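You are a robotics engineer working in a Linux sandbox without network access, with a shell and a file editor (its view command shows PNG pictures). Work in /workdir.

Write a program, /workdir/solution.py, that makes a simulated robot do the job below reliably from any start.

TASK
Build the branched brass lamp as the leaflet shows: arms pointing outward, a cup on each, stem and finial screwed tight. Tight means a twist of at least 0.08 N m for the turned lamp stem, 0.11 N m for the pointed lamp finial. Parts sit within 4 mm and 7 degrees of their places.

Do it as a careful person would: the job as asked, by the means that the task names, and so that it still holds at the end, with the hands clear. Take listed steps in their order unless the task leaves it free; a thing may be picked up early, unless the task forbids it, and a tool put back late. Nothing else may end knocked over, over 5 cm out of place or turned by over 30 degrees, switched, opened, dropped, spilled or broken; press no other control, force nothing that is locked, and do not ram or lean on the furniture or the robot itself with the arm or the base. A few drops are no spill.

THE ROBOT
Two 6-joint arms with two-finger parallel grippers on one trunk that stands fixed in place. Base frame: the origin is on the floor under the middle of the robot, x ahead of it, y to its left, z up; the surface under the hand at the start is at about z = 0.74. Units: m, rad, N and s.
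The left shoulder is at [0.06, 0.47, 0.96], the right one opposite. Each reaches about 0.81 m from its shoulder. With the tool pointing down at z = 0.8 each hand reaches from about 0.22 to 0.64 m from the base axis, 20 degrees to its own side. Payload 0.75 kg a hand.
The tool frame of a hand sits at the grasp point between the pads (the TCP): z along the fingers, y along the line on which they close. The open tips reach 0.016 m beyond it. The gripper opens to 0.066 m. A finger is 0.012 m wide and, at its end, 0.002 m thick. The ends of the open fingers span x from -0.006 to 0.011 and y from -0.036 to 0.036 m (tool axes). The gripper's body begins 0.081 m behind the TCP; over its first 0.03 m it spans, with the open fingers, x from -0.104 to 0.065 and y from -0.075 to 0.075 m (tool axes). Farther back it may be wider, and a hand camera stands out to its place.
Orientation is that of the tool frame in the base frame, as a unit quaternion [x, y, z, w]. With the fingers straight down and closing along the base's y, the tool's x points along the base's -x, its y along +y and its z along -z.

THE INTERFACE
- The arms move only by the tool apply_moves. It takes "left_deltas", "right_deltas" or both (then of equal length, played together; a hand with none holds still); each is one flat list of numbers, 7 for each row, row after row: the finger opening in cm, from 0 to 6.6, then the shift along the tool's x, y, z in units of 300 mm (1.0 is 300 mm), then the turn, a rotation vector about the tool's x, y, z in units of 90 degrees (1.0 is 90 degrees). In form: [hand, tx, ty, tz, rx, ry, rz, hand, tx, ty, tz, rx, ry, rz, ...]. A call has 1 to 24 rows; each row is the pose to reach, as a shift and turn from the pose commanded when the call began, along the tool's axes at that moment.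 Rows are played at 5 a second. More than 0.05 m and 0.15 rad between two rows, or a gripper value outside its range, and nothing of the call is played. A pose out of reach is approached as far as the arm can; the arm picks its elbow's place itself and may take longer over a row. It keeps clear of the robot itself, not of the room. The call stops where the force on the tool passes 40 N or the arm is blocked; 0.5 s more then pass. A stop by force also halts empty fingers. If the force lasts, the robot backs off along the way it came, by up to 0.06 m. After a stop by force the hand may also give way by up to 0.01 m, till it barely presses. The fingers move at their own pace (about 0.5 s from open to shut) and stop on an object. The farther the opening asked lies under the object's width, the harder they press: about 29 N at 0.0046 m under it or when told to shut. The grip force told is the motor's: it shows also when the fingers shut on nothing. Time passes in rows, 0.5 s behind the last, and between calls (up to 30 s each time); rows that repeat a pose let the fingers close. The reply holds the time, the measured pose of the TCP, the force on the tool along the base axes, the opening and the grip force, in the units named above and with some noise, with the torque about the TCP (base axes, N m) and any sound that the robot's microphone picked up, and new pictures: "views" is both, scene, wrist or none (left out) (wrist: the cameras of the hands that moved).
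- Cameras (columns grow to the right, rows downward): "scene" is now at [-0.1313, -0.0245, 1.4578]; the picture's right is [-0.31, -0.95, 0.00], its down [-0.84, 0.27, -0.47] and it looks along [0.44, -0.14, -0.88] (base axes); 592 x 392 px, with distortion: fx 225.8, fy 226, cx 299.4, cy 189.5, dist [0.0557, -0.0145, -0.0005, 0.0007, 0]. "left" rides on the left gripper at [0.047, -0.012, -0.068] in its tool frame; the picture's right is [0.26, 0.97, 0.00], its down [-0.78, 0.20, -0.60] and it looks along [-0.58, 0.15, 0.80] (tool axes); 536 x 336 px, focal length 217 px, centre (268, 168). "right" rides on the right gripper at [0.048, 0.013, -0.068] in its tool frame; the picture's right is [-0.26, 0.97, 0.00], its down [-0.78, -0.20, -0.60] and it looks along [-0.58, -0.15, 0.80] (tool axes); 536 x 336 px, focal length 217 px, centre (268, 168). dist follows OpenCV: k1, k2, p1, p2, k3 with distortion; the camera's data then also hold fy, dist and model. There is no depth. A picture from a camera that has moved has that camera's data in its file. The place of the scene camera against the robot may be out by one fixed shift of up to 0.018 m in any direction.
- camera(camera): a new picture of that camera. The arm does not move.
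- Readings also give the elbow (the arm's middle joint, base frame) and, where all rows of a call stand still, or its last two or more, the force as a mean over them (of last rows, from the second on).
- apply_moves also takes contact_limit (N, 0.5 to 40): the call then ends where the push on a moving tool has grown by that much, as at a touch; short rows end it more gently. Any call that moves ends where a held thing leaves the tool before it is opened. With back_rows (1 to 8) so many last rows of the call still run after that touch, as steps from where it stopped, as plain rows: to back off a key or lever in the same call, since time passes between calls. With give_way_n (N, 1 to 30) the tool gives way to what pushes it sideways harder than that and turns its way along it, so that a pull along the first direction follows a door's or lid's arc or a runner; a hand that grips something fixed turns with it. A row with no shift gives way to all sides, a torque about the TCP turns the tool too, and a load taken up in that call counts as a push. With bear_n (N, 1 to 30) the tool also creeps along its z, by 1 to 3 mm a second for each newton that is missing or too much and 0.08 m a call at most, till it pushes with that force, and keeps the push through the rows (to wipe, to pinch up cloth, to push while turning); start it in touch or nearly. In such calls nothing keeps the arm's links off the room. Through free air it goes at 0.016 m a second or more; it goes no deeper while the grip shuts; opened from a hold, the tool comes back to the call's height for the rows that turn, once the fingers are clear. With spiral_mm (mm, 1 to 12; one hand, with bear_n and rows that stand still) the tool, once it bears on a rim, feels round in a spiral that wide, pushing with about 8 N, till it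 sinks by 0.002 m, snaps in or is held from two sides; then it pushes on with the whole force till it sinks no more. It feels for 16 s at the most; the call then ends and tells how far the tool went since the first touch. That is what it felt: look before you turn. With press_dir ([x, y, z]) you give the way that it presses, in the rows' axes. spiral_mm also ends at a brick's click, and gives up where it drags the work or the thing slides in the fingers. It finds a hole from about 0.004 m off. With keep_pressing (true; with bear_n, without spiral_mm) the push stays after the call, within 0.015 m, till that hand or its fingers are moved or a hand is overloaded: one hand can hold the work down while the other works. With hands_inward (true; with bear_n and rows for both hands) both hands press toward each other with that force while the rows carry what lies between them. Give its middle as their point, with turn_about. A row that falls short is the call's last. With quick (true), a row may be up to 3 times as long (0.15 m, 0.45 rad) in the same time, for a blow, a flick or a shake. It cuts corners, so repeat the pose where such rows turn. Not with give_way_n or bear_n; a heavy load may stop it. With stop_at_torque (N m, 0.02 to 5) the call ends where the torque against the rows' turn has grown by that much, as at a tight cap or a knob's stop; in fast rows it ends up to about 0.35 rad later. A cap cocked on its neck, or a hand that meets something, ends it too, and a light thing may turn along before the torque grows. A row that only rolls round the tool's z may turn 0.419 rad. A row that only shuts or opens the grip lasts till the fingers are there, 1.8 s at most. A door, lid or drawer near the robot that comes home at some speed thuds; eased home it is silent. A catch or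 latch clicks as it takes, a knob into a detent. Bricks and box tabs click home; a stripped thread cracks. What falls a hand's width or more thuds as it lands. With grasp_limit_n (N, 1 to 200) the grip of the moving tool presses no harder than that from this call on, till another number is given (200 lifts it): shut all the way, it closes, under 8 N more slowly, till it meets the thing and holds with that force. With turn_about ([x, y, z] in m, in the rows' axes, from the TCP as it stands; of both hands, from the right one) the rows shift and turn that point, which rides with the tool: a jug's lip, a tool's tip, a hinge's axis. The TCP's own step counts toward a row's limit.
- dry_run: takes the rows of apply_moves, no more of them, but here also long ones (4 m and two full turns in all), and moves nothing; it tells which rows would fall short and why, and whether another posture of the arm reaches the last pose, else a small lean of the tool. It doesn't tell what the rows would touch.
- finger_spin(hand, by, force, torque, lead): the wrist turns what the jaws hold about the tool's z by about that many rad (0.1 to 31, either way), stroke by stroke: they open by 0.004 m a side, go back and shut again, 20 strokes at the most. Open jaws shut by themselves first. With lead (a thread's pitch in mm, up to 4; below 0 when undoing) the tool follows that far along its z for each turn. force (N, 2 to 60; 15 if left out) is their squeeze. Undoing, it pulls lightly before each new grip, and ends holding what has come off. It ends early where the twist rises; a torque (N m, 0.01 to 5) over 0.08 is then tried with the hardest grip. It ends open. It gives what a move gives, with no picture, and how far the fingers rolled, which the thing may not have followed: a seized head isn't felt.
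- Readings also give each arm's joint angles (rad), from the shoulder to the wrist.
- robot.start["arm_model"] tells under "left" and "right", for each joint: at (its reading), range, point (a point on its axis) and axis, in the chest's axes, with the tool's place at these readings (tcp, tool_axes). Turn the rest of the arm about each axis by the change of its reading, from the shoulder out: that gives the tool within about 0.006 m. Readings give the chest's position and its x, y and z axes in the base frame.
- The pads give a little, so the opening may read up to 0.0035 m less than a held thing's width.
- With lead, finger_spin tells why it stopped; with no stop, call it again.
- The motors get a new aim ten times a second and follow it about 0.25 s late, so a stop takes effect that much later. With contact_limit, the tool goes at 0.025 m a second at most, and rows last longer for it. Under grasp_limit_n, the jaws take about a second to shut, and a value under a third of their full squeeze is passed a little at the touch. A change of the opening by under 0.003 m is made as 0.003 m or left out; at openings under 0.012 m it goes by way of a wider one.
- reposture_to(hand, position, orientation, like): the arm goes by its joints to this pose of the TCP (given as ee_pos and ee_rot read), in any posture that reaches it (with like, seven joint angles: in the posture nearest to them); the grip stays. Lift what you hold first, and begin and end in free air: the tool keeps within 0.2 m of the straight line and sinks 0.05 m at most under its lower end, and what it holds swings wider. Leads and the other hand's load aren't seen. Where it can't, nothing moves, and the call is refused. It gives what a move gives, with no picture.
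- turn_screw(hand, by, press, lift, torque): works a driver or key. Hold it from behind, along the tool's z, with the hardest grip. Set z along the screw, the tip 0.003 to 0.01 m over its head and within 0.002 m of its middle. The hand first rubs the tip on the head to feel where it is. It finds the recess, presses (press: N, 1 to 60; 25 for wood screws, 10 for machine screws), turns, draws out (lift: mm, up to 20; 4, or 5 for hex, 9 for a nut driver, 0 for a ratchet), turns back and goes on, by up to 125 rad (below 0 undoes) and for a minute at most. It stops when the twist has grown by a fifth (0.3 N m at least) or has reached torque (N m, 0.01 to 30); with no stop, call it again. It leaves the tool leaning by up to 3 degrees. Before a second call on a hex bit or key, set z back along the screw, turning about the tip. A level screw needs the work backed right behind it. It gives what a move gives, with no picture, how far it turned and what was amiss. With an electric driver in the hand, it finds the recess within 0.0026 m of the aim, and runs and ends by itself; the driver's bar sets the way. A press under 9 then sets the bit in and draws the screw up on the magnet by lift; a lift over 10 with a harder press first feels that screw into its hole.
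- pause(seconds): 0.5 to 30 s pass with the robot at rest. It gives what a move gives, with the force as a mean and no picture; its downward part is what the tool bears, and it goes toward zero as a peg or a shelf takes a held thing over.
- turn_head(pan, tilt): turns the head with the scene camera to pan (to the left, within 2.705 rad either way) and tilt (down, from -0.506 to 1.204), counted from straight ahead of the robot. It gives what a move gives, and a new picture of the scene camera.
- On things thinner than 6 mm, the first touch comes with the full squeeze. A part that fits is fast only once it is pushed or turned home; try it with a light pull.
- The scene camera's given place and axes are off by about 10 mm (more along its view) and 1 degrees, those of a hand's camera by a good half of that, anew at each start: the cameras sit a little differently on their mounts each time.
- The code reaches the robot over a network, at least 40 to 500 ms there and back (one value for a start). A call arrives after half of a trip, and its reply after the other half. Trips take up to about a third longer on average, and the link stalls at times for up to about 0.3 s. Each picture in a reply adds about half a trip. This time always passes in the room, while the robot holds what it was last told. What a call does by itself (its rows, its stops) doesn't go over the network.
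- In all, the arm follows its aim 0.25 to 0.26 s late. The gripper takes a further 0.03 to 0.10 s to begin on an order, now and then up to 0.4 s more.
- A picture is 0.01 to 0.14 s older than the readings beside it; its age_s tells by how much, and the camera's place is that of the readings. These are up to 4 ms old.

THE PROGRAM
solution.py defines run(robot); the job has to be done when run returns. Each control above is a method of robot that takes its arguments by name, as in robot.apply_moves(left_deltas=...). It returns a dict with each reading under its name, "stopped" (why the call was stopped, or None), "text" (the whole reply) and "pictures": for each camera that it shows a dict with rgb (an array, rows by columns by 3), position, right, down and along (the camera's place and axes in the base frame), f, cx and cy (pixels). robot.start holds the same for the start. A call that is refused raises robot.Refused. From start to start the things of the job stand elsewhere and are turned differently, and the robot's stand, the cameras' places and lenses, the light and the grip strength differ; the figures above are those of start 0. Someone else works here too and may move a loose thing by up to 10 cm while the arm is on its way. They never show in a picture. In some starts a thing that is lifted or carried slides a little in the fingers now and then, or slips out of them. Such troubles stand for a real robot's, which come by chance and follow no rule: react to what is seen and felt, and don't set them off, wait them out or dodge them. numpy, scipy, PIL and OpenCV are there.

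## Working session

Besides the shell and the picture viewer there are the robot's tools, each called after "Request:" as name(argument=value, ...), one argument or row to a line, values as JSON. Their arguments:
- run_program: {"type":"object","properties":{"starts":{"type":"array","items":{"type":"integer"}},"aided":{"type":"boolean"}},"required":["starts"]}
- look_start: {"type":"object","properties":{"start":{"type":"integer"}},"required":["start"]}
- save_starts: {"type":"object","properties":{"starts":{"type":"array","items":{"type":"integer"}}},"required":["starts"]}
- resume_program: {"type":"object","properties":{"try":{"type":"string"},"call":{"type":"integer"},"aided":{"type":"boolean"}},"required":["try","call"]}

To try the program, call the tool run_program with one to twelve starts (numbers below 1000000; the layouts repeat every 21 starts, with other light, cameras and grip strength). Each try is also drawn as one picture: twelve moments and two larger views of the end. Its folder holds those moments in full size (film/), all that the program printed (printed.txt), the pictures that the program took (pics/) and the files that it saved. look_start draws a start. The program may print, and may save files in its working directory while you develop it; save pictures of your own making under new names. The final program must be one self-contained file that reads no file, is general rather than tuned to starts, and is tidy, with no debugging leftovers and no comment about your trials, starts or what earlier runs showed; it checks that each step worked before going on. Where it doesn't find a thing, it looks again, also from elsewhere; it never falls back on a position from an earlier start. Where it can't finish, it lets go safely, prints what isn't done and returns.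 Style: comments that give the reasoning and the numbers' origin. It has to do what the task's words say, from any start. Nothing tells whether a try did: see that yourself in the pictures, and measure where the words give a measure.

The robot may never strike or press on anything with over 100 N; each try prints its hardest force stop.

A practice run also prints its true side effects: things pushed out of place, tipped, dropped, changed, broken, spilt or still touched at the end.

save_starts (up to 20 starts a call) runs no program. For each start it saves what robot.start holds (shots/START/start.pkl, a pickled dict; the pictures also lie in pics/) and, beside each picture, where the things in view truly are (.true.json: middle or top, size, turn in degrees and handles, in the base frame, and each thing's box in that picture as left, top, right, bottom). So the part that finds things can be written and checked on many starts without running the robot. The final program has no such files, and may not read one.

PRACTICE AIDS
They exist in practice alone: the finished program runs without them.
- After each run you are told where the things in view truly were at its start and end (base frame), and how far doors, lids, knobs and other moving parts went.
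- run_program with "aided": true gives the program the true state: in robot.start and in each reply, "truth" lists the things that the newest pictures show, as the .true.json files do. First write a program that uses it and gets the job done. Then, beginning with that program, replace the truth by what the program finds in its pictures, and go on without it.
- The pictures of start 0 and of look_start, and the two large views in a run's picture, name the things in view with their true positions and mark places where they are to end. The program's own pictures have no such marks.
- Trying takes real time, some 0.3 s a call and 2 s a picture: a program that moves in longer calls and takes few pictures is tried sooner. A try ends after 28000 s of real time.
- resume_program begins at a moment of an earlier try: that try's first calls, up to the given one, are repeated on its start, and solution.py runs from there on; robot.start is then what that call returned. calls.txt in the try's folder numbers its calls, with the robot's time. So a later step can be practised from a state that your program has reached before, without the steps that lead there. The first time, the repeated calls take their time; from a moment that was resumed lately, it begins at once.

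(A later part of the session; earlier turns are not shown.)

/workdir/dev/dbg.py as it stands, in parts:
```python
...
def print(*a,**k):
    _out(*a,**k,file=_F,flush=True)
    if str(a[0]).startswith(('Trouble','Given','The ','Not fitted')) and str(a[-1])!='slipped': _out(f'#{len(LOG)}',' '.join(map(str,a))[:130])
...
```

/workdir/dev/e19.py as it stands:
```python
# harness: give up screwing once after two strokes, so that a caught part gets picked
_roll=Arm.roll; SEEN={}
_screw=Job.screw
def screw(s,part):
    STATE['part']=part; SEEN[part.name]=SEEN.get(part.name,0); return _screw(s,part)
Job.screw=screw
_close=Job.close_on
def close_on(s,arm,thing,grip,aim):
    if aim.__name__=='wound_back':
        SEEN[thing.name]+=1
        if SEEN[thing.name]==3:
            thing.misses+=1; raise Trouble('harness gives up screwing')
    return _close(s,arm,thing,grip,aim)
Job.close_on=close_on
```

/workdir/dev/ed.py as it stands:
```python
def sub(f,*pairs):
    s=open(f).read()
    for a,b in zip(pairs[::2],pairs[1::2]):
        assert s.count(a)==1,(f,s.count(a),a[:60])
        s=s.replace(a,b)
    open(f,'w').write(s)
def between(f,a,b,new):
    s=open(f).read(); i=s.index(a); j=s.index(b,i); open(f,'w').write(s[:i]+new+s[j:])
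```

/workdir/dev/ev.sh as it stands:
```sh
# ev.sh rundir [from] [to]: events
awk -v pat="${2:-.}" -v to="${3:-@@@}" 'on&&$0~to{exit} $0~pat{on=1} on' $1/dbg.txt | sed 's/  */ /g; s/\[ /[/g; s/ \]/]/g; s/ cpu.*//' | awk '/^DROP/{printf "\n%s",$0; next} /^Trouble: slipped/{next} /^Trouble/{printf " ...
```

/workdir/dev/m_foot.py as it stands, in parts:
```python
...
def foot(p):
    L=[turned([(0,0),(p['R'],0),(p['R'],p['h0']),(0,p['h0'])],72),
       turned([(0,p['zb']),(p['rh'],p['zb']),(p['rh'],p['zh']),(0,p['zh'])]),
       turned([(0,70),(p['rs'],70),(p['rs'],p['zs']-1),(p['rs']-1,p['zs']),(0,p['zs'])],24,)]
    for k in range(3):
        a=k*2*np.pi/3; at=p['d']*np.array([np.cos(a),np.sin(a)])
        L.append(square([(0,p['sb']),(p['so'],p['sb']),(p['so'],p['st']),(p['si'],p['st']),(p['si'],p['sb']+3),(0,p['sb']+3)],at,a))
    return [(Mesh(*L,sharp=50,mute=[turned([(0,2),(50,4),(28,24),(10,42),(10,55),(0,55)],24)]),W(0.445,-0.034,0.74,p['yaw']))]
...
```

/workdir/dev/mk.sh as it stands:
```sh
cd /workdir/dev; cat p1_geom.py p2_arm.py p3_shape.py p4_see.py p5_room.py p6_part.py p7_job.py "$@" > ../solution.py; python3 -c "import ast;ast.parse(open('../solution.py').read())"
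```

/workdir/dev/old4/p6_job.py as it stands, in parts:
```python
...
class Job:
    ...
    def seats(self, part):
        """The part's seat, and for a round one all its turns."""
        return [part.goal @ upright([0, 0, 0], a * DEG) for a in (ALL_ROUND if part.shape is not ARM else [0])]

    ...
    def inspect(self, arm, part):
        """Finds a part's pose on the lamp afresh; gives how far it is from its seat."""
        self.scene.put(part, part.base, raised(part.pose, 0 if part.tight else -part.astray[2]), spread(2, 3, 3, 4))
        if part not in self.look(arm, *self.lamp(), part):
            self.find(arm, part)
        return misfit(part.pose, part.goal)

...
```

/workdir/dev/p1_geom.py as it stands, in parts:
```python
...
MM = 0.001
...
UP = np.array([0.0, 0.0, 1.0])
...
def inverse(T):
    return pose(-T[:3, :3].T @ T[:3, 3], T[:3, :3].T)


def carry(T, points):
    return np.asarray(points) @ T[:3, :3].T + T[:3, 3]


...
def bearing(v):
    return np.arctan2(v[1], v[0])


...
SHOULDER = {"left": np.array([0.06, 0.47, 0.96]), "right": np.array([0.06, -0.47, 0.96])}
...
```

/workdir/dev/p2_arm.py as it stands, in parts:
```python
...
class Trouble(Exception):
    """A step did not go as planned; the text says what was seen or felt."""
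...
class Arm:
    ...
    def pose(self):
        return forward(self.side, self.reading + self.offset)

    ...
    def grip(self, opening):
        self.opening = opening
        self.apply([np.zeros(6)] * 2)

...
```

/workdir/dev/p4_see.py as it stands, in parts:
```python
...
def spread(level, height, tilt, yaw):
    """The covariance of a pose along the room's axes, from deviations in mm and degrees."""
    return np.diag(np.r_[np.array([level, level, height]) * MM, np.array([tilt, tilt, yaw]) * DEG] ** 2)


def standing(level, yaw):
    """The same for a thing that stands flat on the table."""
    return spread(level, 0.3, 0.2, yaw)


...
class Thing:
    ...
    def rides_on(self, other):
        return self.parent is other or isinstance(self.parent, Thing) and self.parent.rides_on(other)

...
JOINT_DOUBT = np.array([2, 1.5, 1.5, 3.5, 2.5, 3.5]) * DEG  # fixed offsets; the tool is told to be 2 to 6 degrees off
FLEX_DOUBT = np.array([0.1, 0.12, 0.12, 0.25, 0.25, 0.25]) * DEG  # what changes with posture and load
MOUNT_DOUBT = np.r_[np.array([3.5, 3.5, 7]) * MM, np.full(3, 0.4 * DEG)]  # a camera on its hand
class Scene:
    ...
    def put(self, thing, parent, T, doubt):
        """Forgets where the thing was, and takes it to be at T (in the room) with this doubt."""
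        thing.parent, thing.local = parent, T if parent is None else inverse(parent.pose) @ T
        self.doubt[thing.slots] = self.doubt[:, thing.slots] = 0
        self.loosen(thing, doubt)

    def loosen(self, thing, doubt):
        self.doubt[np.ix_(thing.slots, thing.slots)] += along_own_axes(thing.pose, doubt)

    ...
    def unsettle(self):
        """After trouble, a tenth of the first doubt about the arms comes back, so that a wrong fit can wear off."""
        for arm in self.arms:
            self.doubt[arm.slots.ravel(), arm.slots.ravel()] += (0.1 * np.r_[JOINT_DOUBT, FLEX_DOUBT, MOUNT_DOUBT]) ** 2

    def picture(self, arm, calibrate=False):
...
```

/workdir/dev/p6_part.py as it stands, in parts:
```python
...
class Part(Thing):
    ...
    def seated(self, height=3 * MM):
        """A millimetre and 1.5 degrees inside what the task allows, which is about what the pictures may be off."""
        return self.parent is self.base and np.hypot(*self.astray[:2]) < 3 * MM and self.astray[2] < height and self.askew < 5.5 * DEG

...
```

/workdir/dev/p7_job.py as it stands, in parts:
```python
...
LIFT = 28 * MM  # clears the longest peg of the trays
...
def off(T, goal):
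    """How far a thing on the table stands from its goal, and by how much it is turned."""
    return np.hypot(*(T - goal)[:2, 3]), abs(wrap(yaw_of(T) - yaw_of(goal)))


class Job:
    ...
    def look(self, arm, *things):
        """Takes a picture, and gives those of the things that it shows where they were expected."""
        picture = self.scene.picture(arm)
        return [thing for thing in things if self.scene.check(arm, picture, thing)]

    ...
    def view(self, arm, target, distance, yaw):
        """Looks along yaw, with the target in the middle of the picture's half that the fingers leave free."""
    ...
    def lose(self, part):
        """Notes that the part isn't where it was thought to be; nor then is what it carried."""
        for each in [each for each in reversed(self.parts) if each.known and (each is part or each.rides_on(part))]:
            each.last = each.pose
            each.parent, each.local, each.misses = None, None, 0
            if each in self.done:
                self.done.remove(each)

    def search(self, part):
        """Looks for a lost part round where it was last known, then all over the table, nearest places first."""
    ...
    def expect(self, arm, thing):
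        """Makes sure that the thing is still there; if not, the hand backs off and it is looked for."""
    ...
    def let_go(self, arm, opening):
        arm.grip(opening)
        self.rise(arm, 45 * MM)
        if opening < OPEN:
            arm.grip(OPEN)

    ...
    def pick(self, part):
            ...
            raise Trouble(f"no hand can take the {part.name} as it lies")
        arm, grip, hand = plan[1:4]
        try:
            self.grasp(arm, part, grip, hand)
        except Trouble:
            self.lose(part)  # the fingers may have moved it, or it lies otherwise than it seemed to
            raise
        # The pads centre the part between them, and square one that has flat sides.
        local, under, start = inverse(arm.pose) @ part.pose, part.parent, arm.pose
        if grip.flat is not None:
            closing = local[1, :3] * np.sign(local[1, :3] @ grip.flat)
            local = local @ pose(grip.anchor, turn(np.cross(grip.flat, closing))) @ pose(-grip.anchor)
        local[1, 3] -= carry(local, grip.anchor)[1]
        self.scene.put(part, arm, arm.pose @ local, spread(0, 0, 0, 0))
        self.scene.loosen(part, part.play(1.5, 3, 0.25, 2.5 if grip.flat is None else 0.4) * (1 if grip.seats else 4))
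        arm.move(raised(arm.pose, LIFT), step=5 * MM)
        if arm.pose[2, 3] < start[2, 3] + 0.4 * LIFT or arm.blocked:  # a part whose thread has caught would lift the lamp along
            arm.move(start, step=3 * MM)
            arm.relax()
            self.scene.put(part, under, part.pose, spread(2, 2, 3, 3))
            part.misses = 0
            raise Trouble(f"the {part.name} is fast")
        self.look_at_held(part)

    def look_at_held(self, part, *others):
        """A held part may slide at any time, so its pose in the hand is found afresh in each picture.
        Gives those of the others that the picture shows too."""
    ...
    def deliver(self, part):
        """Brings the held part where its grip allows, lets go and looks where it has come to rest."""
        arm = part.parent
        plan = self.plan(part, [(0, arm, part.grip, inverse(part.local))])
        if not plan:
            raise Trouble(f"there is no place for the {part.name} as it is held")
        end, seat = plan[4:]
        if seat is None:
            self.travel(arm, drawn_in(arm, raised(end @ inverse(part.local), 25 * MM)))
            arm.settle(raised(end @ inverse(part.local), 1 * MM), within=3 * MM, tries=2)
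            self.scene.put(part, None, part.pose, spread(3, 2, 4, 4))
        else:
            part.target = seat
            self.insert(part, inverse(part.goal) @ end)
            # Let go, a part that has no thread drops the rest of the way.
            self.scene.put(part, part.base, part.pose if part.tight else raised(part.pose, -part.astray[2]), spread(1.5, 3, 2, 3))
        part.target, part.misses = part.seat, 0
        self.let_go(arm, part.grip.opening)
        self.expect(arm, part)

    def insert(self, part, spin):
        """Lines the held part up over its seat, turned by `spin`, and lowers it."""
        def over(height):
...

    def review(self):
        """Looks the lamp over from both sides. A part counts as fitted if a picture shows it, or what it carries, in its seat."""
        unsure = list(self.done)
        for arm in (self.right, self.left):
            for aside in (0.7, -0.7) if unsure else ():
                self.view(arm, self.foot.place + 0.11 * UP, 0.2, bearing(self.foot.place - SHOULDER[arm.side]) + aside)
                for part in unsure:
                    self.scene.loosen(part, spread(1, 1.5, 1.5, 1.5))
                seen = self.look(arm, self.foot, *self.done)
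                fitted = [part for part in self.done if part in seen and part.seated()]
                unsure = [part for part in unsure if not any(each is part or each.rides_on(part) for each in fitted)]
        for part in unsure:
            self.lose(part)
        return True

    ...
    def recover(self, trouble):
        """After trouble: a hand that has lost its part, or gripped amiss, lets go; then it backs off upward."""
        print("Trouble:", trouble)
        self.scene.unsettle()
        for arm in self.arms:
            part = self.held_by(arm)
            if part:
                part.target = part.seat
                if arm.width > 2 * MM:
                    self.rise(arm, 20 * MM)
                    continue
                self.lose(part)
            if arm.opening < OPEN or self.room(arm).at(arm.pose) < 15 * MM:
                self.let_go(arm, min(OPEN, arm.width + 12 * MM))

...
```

```bash
cd /workdir/dev; cat > /tmp/e.py <<'E'
import sys; sys.path.insert(0,'/workdir/dev')
from ed import *
sub('p4_see.py','''        """After trouble, a tenth of the first doubt about the arms comes back, so that a wrong fit can wear off."""
        for arm in self.arms:
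            self.doubt[arm.slots.ravel(), arm.slots.ravel()] += (0.1 * np.r_[JOINT_DOUBT, FLEX_DOUBT, MOUNT_DOUBT]) ** 2
''','''        """After trouble, a tenth of the first doubt about the joints comes back, so that a wrong fit can wear off."""
        for arm in self.arms:
            self.doubt[arm.slots[0], arm.slots[0]] += (0.1 * JOINT_DOUBT) ** 2
''')
sub('p7_job.py','''        local, under, start = inverse(arm.pose) @ part.pose, part.parent, arm.pose
''','''        under, before, start = part.parent, part.pose, arm.pose
        local = inverse(start) @ before
''','''            self.scene.put(part, under, part.pose, spread(2, 2, 3, 3))
''','''            self.scene.put(part, under, before, spread(1, 1, 1, 3))
            self.scene.loosen(self.foot, standing(8, 5))
''','''        self.scene.unsettle()
''','''        self.scene.unsettle()
        if self.foot.known:
            self.scene.loosen(self.foot, standing(3, 2))  # a mishap may have nudged it
''')
E
python3 /tmp/e.py; sh mk.sh dbg.py e19.py; sh ev.sh ../runs/042_start25 >/dev/null;  awk '/pick dish/{on=1} on' ../runs/042_start25/dbg.txt | grep -E "^==|dish |stopped|Trouble|plan" | grep -v "NO m0.00\|tray" | sed 's/  */ /g; s/\[ /[/g' | sed 's/ d\[[^]]*\]//; s/cpu.*//; s/err\[[^]]*\]//' | cut -c1-110 | awk '/pick finial/{exit} {print}' | awk 'NR>12' | head -60
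```

```text
== #379 lower dish 
 check dish ok m0.88 n297  tilt 0 SEAT[0.2 -0.3 33. ][-0. -0.2]
 check dish ok m0.89 n295  tilt 0 SEAT[-0.2 -0.2 30.9][0.1 -0.2]
 check dish ok m0.90 n295  tilt 0 SEAT[-0.2 -0.1 30.5][0. -0.2]
 check dish ok m0.90 n295  tilt 0 SEAT[-0.2 0.1 29.5][-0. -0.2]
 check dish ok m0.91 n296  tilt 0 SEAT[-0.3 0.3 28. ][0.1 -0.3]
== #389 lower dish 
 check dish ok m0.90 n297  tilt 0 SEAT[-0.2 0.3 24.3][0.1 -0.3]
 check dish ok m0.91 n297  tilt 0 SEAT[-0. 0.1 19.8][0. -0.4]
 check dish ok m0.89 n295  tilt 0 SEAT[-0.2 0.6 15.9][0.1 -0.5]
 check dish ok m0.89 n295  tilt 0 SEAT[-0.2 0.2 11.4][0.2 -0.5]
 check dish ok m0.86 n289  tilt 0 SEAT[-0. 0.1 8.3][0.1 -0.5]
 check dish ok m0.84 n292  tilt 0 SEAT[-0.4 -0.3 3.5][0.2 -0.4]
 check dish ok m0.85 n293  tilt 0 SEAT[-0.1 -0.1 2.9][0.1 -0.4]
 check dish ok m0.84 n287  tilt 0 SEAT[0.1 -0.2 2.8][0.1 -0.2]
 check dish ok m0.84 n327  tilt 0 SEAT[-0.3 -0.3 3.5][0.3 0. ]
== #409 pick dish 
 plan 36 -> right cost14 grip9 open34 lean 0/0 to seat [285.9 9.4 882.9] tilt0 
 check dish ok m0.84 n307  tilt 0 SEAT[-0.1 -0.4 3.7][0.3 0.1]
 check dish ok m0.84 n325  tilt 0 SEAT[-0.2 -0.2 3.4][0.1 -0.2]
 check dish ok m0.90 n299  tilt 0 SEAT[-0.3 -0.1 28.1][0.6 -0.4]
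== #417 deliver dish 
 plan 1 -> right cost1 grip9 open34 lean 1/1 to seat [285.8 9.4 882.9] tilt0 
== #417 insert dish 
 check dish ok m0.89 n297  tilt 0
 check dish ok m0.88 n296  tilt 1 SEAT[-0.7 3.2 50. ][0. 0.2]
 check dish ok m0.88 n298  tilt 0 SEAT[0.4 -0.2 34.5][0.3 0. ]
== #425 lower dish 
 check dish ok m0.88 n298  tilt 1 SEAT[-0.2 -0.4 31.1][0.4 0.1]
 check dish ok m0.89 n296  tilt 0 SEAT[-0.1 -0.1 30.6][0.5 -0. ]
 check dish ok m0.88 n296  tilt 0 SEAT[-0.1 0.1 29.2][0.4 -0. ]
== #431 lower dish 
 check dish ok m0.88 n298  tilt 0 SEAT[0.1 0.1 25.6][0.3 -0. ]
 check dish ok m0.88 n295  tilt 0 SEAT[-0.2 -0.1 22.9][0.3 -0. ]
 check dish ok m0.89 n296  tilt 0 SEAT[-0.1 0.2 19.8][0.3 -0.1]
 check dish ok m0.88 n296  tilt 0 SEAT[0.2 0.1 15.3][0.4 -0.1]
 check dish ok m0.88 n297  tilt 0 SEAT[-0.1 -0.1 11.7][0.4 0. ]
 check dish ok m0.87 n290  tilt 1 SEAT[-0.1 -0.3 8.6][0.4 0.1]
 check dish ok m0.84 n288  tilt 1 SEAT[0.1 0. 5.8][0.2 0.1]
 check dish ok m0.84 n287  tilt 1 SEAT[-0. 0.2 2.8][0.3 0.2]
 check dish ok m0.84 n290  tilt 0 SEAT[0.1 0.3 3. ][0.2 0.1]
 check dish ok m0.83 n330  tilt 0 SEAT[-0.2 0.2 3.5][0.4 0. ]
== #453 pick dish 
 plan 36 -> right cost14 grip9 open34 lean 0/0 to seat [286.3 9.4 883. ] tilt0 
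 check dish ok m0.86 n305  tilt 0 SEAT[-0.2 -0.1 3.5][0.5 0.1]
 check dish ok m0.79 n327  tilt 0 SEAT[-0.2 -0. 2.8][0.3 -0.2]
 check dish ok m0.88 n294  tilt 1 SEAT[-0.2 -0. 28. ][0.6 -0.3]
== #461 deliver dish 
 plan 1 -> right cost1 grip9 open34 lean 1/1 to seat [286.2 9.4 882.9] tilt0 
== #461 insert dish 
 check dish ok m0.90 n294  tilt 0
 check dish ok m0.90 n296  tilt 0 SEAT[-1.5 2.6 46.4][0.2 0. ]
 check dish ok m0.91 n295  tilt 1 SEAT[-0.2 -0.5 35.8][0. 0.1]
== #468 lower dish 
 check dish ok m0.88 n295  tilt 1 SEAT[0.8 -0.3 34.2][-0.1 0.1]
 check dish ok m0.89 n297  tilt 1 SEAT[0.3 -0.2 32. ][0.5 0.1]
 check dish ok m0.87 n295  tilt 1 SEAT[-0.7 -0.3 29.4][0.7 0.2]
== #474 lower dish 
 check dish ok m0.87 n295  tilt 1 SEAT[-0.1 -0.3 26.8][0.5 0.1]
 check dish ok m0.87 n295  tilt 1 SEAT[-0.1 -0.1 23.9][0.5 0.1]
```

Request:
run_program(
  starts=[48,49],
  aided=true,
)

```text
start 48: the program ran to its end; ended at 1218 s after 577 calls; force stops 0; side effects: none; picture: runs/044_start48/film.png
truly, at the start (base frame, m): brass lamp foot middle [0.471, -0.176, 0.783], turned -81.0 degrees; curved lamp arm middle [0.51, 0.132, 0.773], turned 8.0 degrees; small lamp cup middle [0.411, 0.124, 0.76], turned -82.0 degrees; curved lamp arm middle [0.518, 0.077, 0.773], turned 8.0 degrees; small lamp cup middle [0.419, 0.063, 0.76], turned -82.0 degrees; curved lamp arm middle [0.526, 0.023, 0.773], turned 8.0 degrees; small lamp cup middle [0.428, 0.002, 0.76], turned -82.0 degrees; five-spout lamp dish middle [0.446, -0.379, 0.756], turned -89.0 degrees; turned lamp stem middle [0.545, -0.337, 0.795], turned -89.0 degrees; pointed lamp finial middle [0.547, -0.417, 0.772], turned -89.0 degrees; lamp stem tray middle [0.488, -0.378, 0.748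], turned -89.0 degrees; lamp arm tray middle [0.479, 0.072, 0.753], turned -82.0 degrees; branched lamp leaflet middle [0.74, -0.149, 0.873], turned -94.0 degrees
truly, at the end (base frame, m): brass lamp foot middle [0.29, 0.032, 0.783], turned -89.0 degrees; curved lamp arm middle [0.261, -0.018, 0.821], turned -119.0 degrees; small lamp cup middle [0.247, -0.044, 0.849], turned -114.0 degrees; curved lamp arm middle [0.26, 0.083, 0.821], turned 121.0 degrees; small lamp cup middle [0.245, 0.107, 0.849], turned -130.0 degrees; curved lamp arm middle [0.348, 0.033, 0.821], turned 1.0 degrees; small lamp cup middle [0.378, 0.034, 0.849], turned -92.0 degrees; five-spout lamp dish middle [0.29, 0.032, 0.894], turned -34.0 degrees; turned lamp stem middle [0.29, 0.032, 0.866], turned -42.0 degrees; pointed lamp finial middle [0.29, 0.032, 0.932], turned -44.0 degrees; lamp stem tray middle [0.485, -0.379, 0.748], turned -89.0 degrees; rosewood cloth box middle [0.517, 0.665, 0.768], turned -90.0 degrees; lamp arm tray middle [0.488, 0.087, 0.753], turned -81.0 degrees
#110 Trouble: harness gives up screwing
#125 Trouble: the stem is fast
#477 Trouble: harness gives up screwing
#491 Trouble: the finial is fast
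#577 The lamp is built.

start 49: the program ran to its end; ended at 427 s after 173 calls; force stops 14, the hardest at 47 N; side effects: none; picture: runs/044_start49/film.png
truly, at the start (base frame, m): brass lamp foot middle [0.533, -0.144, 0.783], turned -56.0 degrees; curved lamp arm middle [0.569, 0.185, 0.773], turned 2.0 degrees; small lamp cup middle [0.47, 0.188, 0.76], turned -88.0 degrees; curved lamp arm middle [0.571, 0.13, 0.773], turned 2.0 degrees; small lamp cup middle [0.472, 0.127, 0.76], turned -88.0 degrees; curved lamp arm middle [0.573, 0.075, 0.773], turned 2.0 degrees; small lamp cup middle [0.473, 0.065, 0.76], turned -88.0 degrees; five-spout lamp dish middle [0.492, -0.365, 0.756], turned -89.0 degrees; turned lamp stem middle [0.592, -0.323, 0.795], turned -89.0 degrees; pointed lamp finial middle [0.593, -0.403, 0.772], turned -89.0 degrees; lamp stem tray middle [0.534, -0.364, 0.748], turned -89.0 degrees; lamp arm tray middle [0.532, 0.129, 0.753], turned -88.0 degrees
truly, at the end (base frame, m): brass lamp foot middle [0.273, 0.159, 0.783], turned -93.0 degrees; curved lamp arm middle [0.549, 0.255, 0.773], turned 3.0 degrees; small lamp cup middle [0.45, 0.256, 0.76], turned -87.0 degrees; curved lamp arm middle [0.552, 0.2, 0.773], turned 3.0 degrees; small lamp cup middle [0.453, 0.195, 0.76], turned -87.0 degrees; curved lamp arm middle [0.555, 0.145, 0.773], turned 3.0 degrees; small lamp cup middle [0.456, 0.133, 0.76], turned -87.0 degrees; five-spout lamp dish middle [0.491, -0.365, 0.756], turned -89.0 degrees; turned lamp stem middle [0.273, 0.159, 0.868], turned 115.0 degrees; pointed lamp finial middle [0.592, -0.403, 0.772], turned -89.0 degrees; lamp stem tray middle [0.533, -0.364, 0.748], turned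 -89.0 degrees; lamp arm tray middle [0.513, 0.198, 0.753], turned -87.0 degrees
#106 Trouble: harness gives up screwing
#121 Trouble: the left arm was stopped: stopped in row 3 (left hand): the force on the tool passed its limit at 40 N (the readings are 
#125 Trouble: the left arm was stopped: stopped in row 3 (left hand): the force on the tool passed its limit at 40 N (the readings are 
#129 Trouble: the left arm was stopped: stopped in row 3 (left hand): the force on the tool passed its limit at 40 N (the readings are 
#133 Trouble: the left arm was stopped: stopped in row 4 (left hand): the force on the tool passed its limit at 40 N (the readings are 
#137 Trouble: the left arm was stopped: stopped in row 3 (left hand): the force on the tool passed its limit at 40 N (the readings are 
#141 Trouble: the left arm was stopped: stopped in row 3 (left hand): the force on the tool passed its limit at 40 N (the readings are 
#145 Trouble: the left arm was stopped: stopped in row 3 (left hand): the force on the tool passed its limit at 40 N (the readings are 
#149 Trouble: the left arm was stopped: stopped in row 3 (left hand): the force on the tool passed its limit at 40 N (the readings are 
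#152 Trouble: the stem isn't seen in the hand
#154 Trouble: the left arm was stopped: stopped in row 13 (left hand): the force on the tool passed its limit at 45 N (the readings are
#157 Trouble: the left arm was stopped: stopped in row 10 (left hand): the force on the tool passed its limit at 47 N (the readings are
#160 Trouble: the left arm was stopped: stopped in row 8 (left hand): the force on the tool passed its limit at 43 N (the readings are 
#163 Trouble: the left arm was stopped: stopped in row 8 (left hand): the force on the tool passed its limit at 43 N (the readings are 
#166 Given up, because the left arm was stopped: stopped in row 5 (left hand): the force on the tool passed its limit at 43 N (the read
#168 Trouble: the left arm was stopped: stopped in row 8 (left hand): the force on the tool passed its limit at 45 N (the readings are 
#169 Trouble: the left arm was stopped: stopped in row 2 (left hand): the held thing left the tool; the commanded pose is now the measu
#173 Not fitted: stem, arm 1, arm 2, arm 3, cup 1, cup 2, cup 3, dish, finial
```

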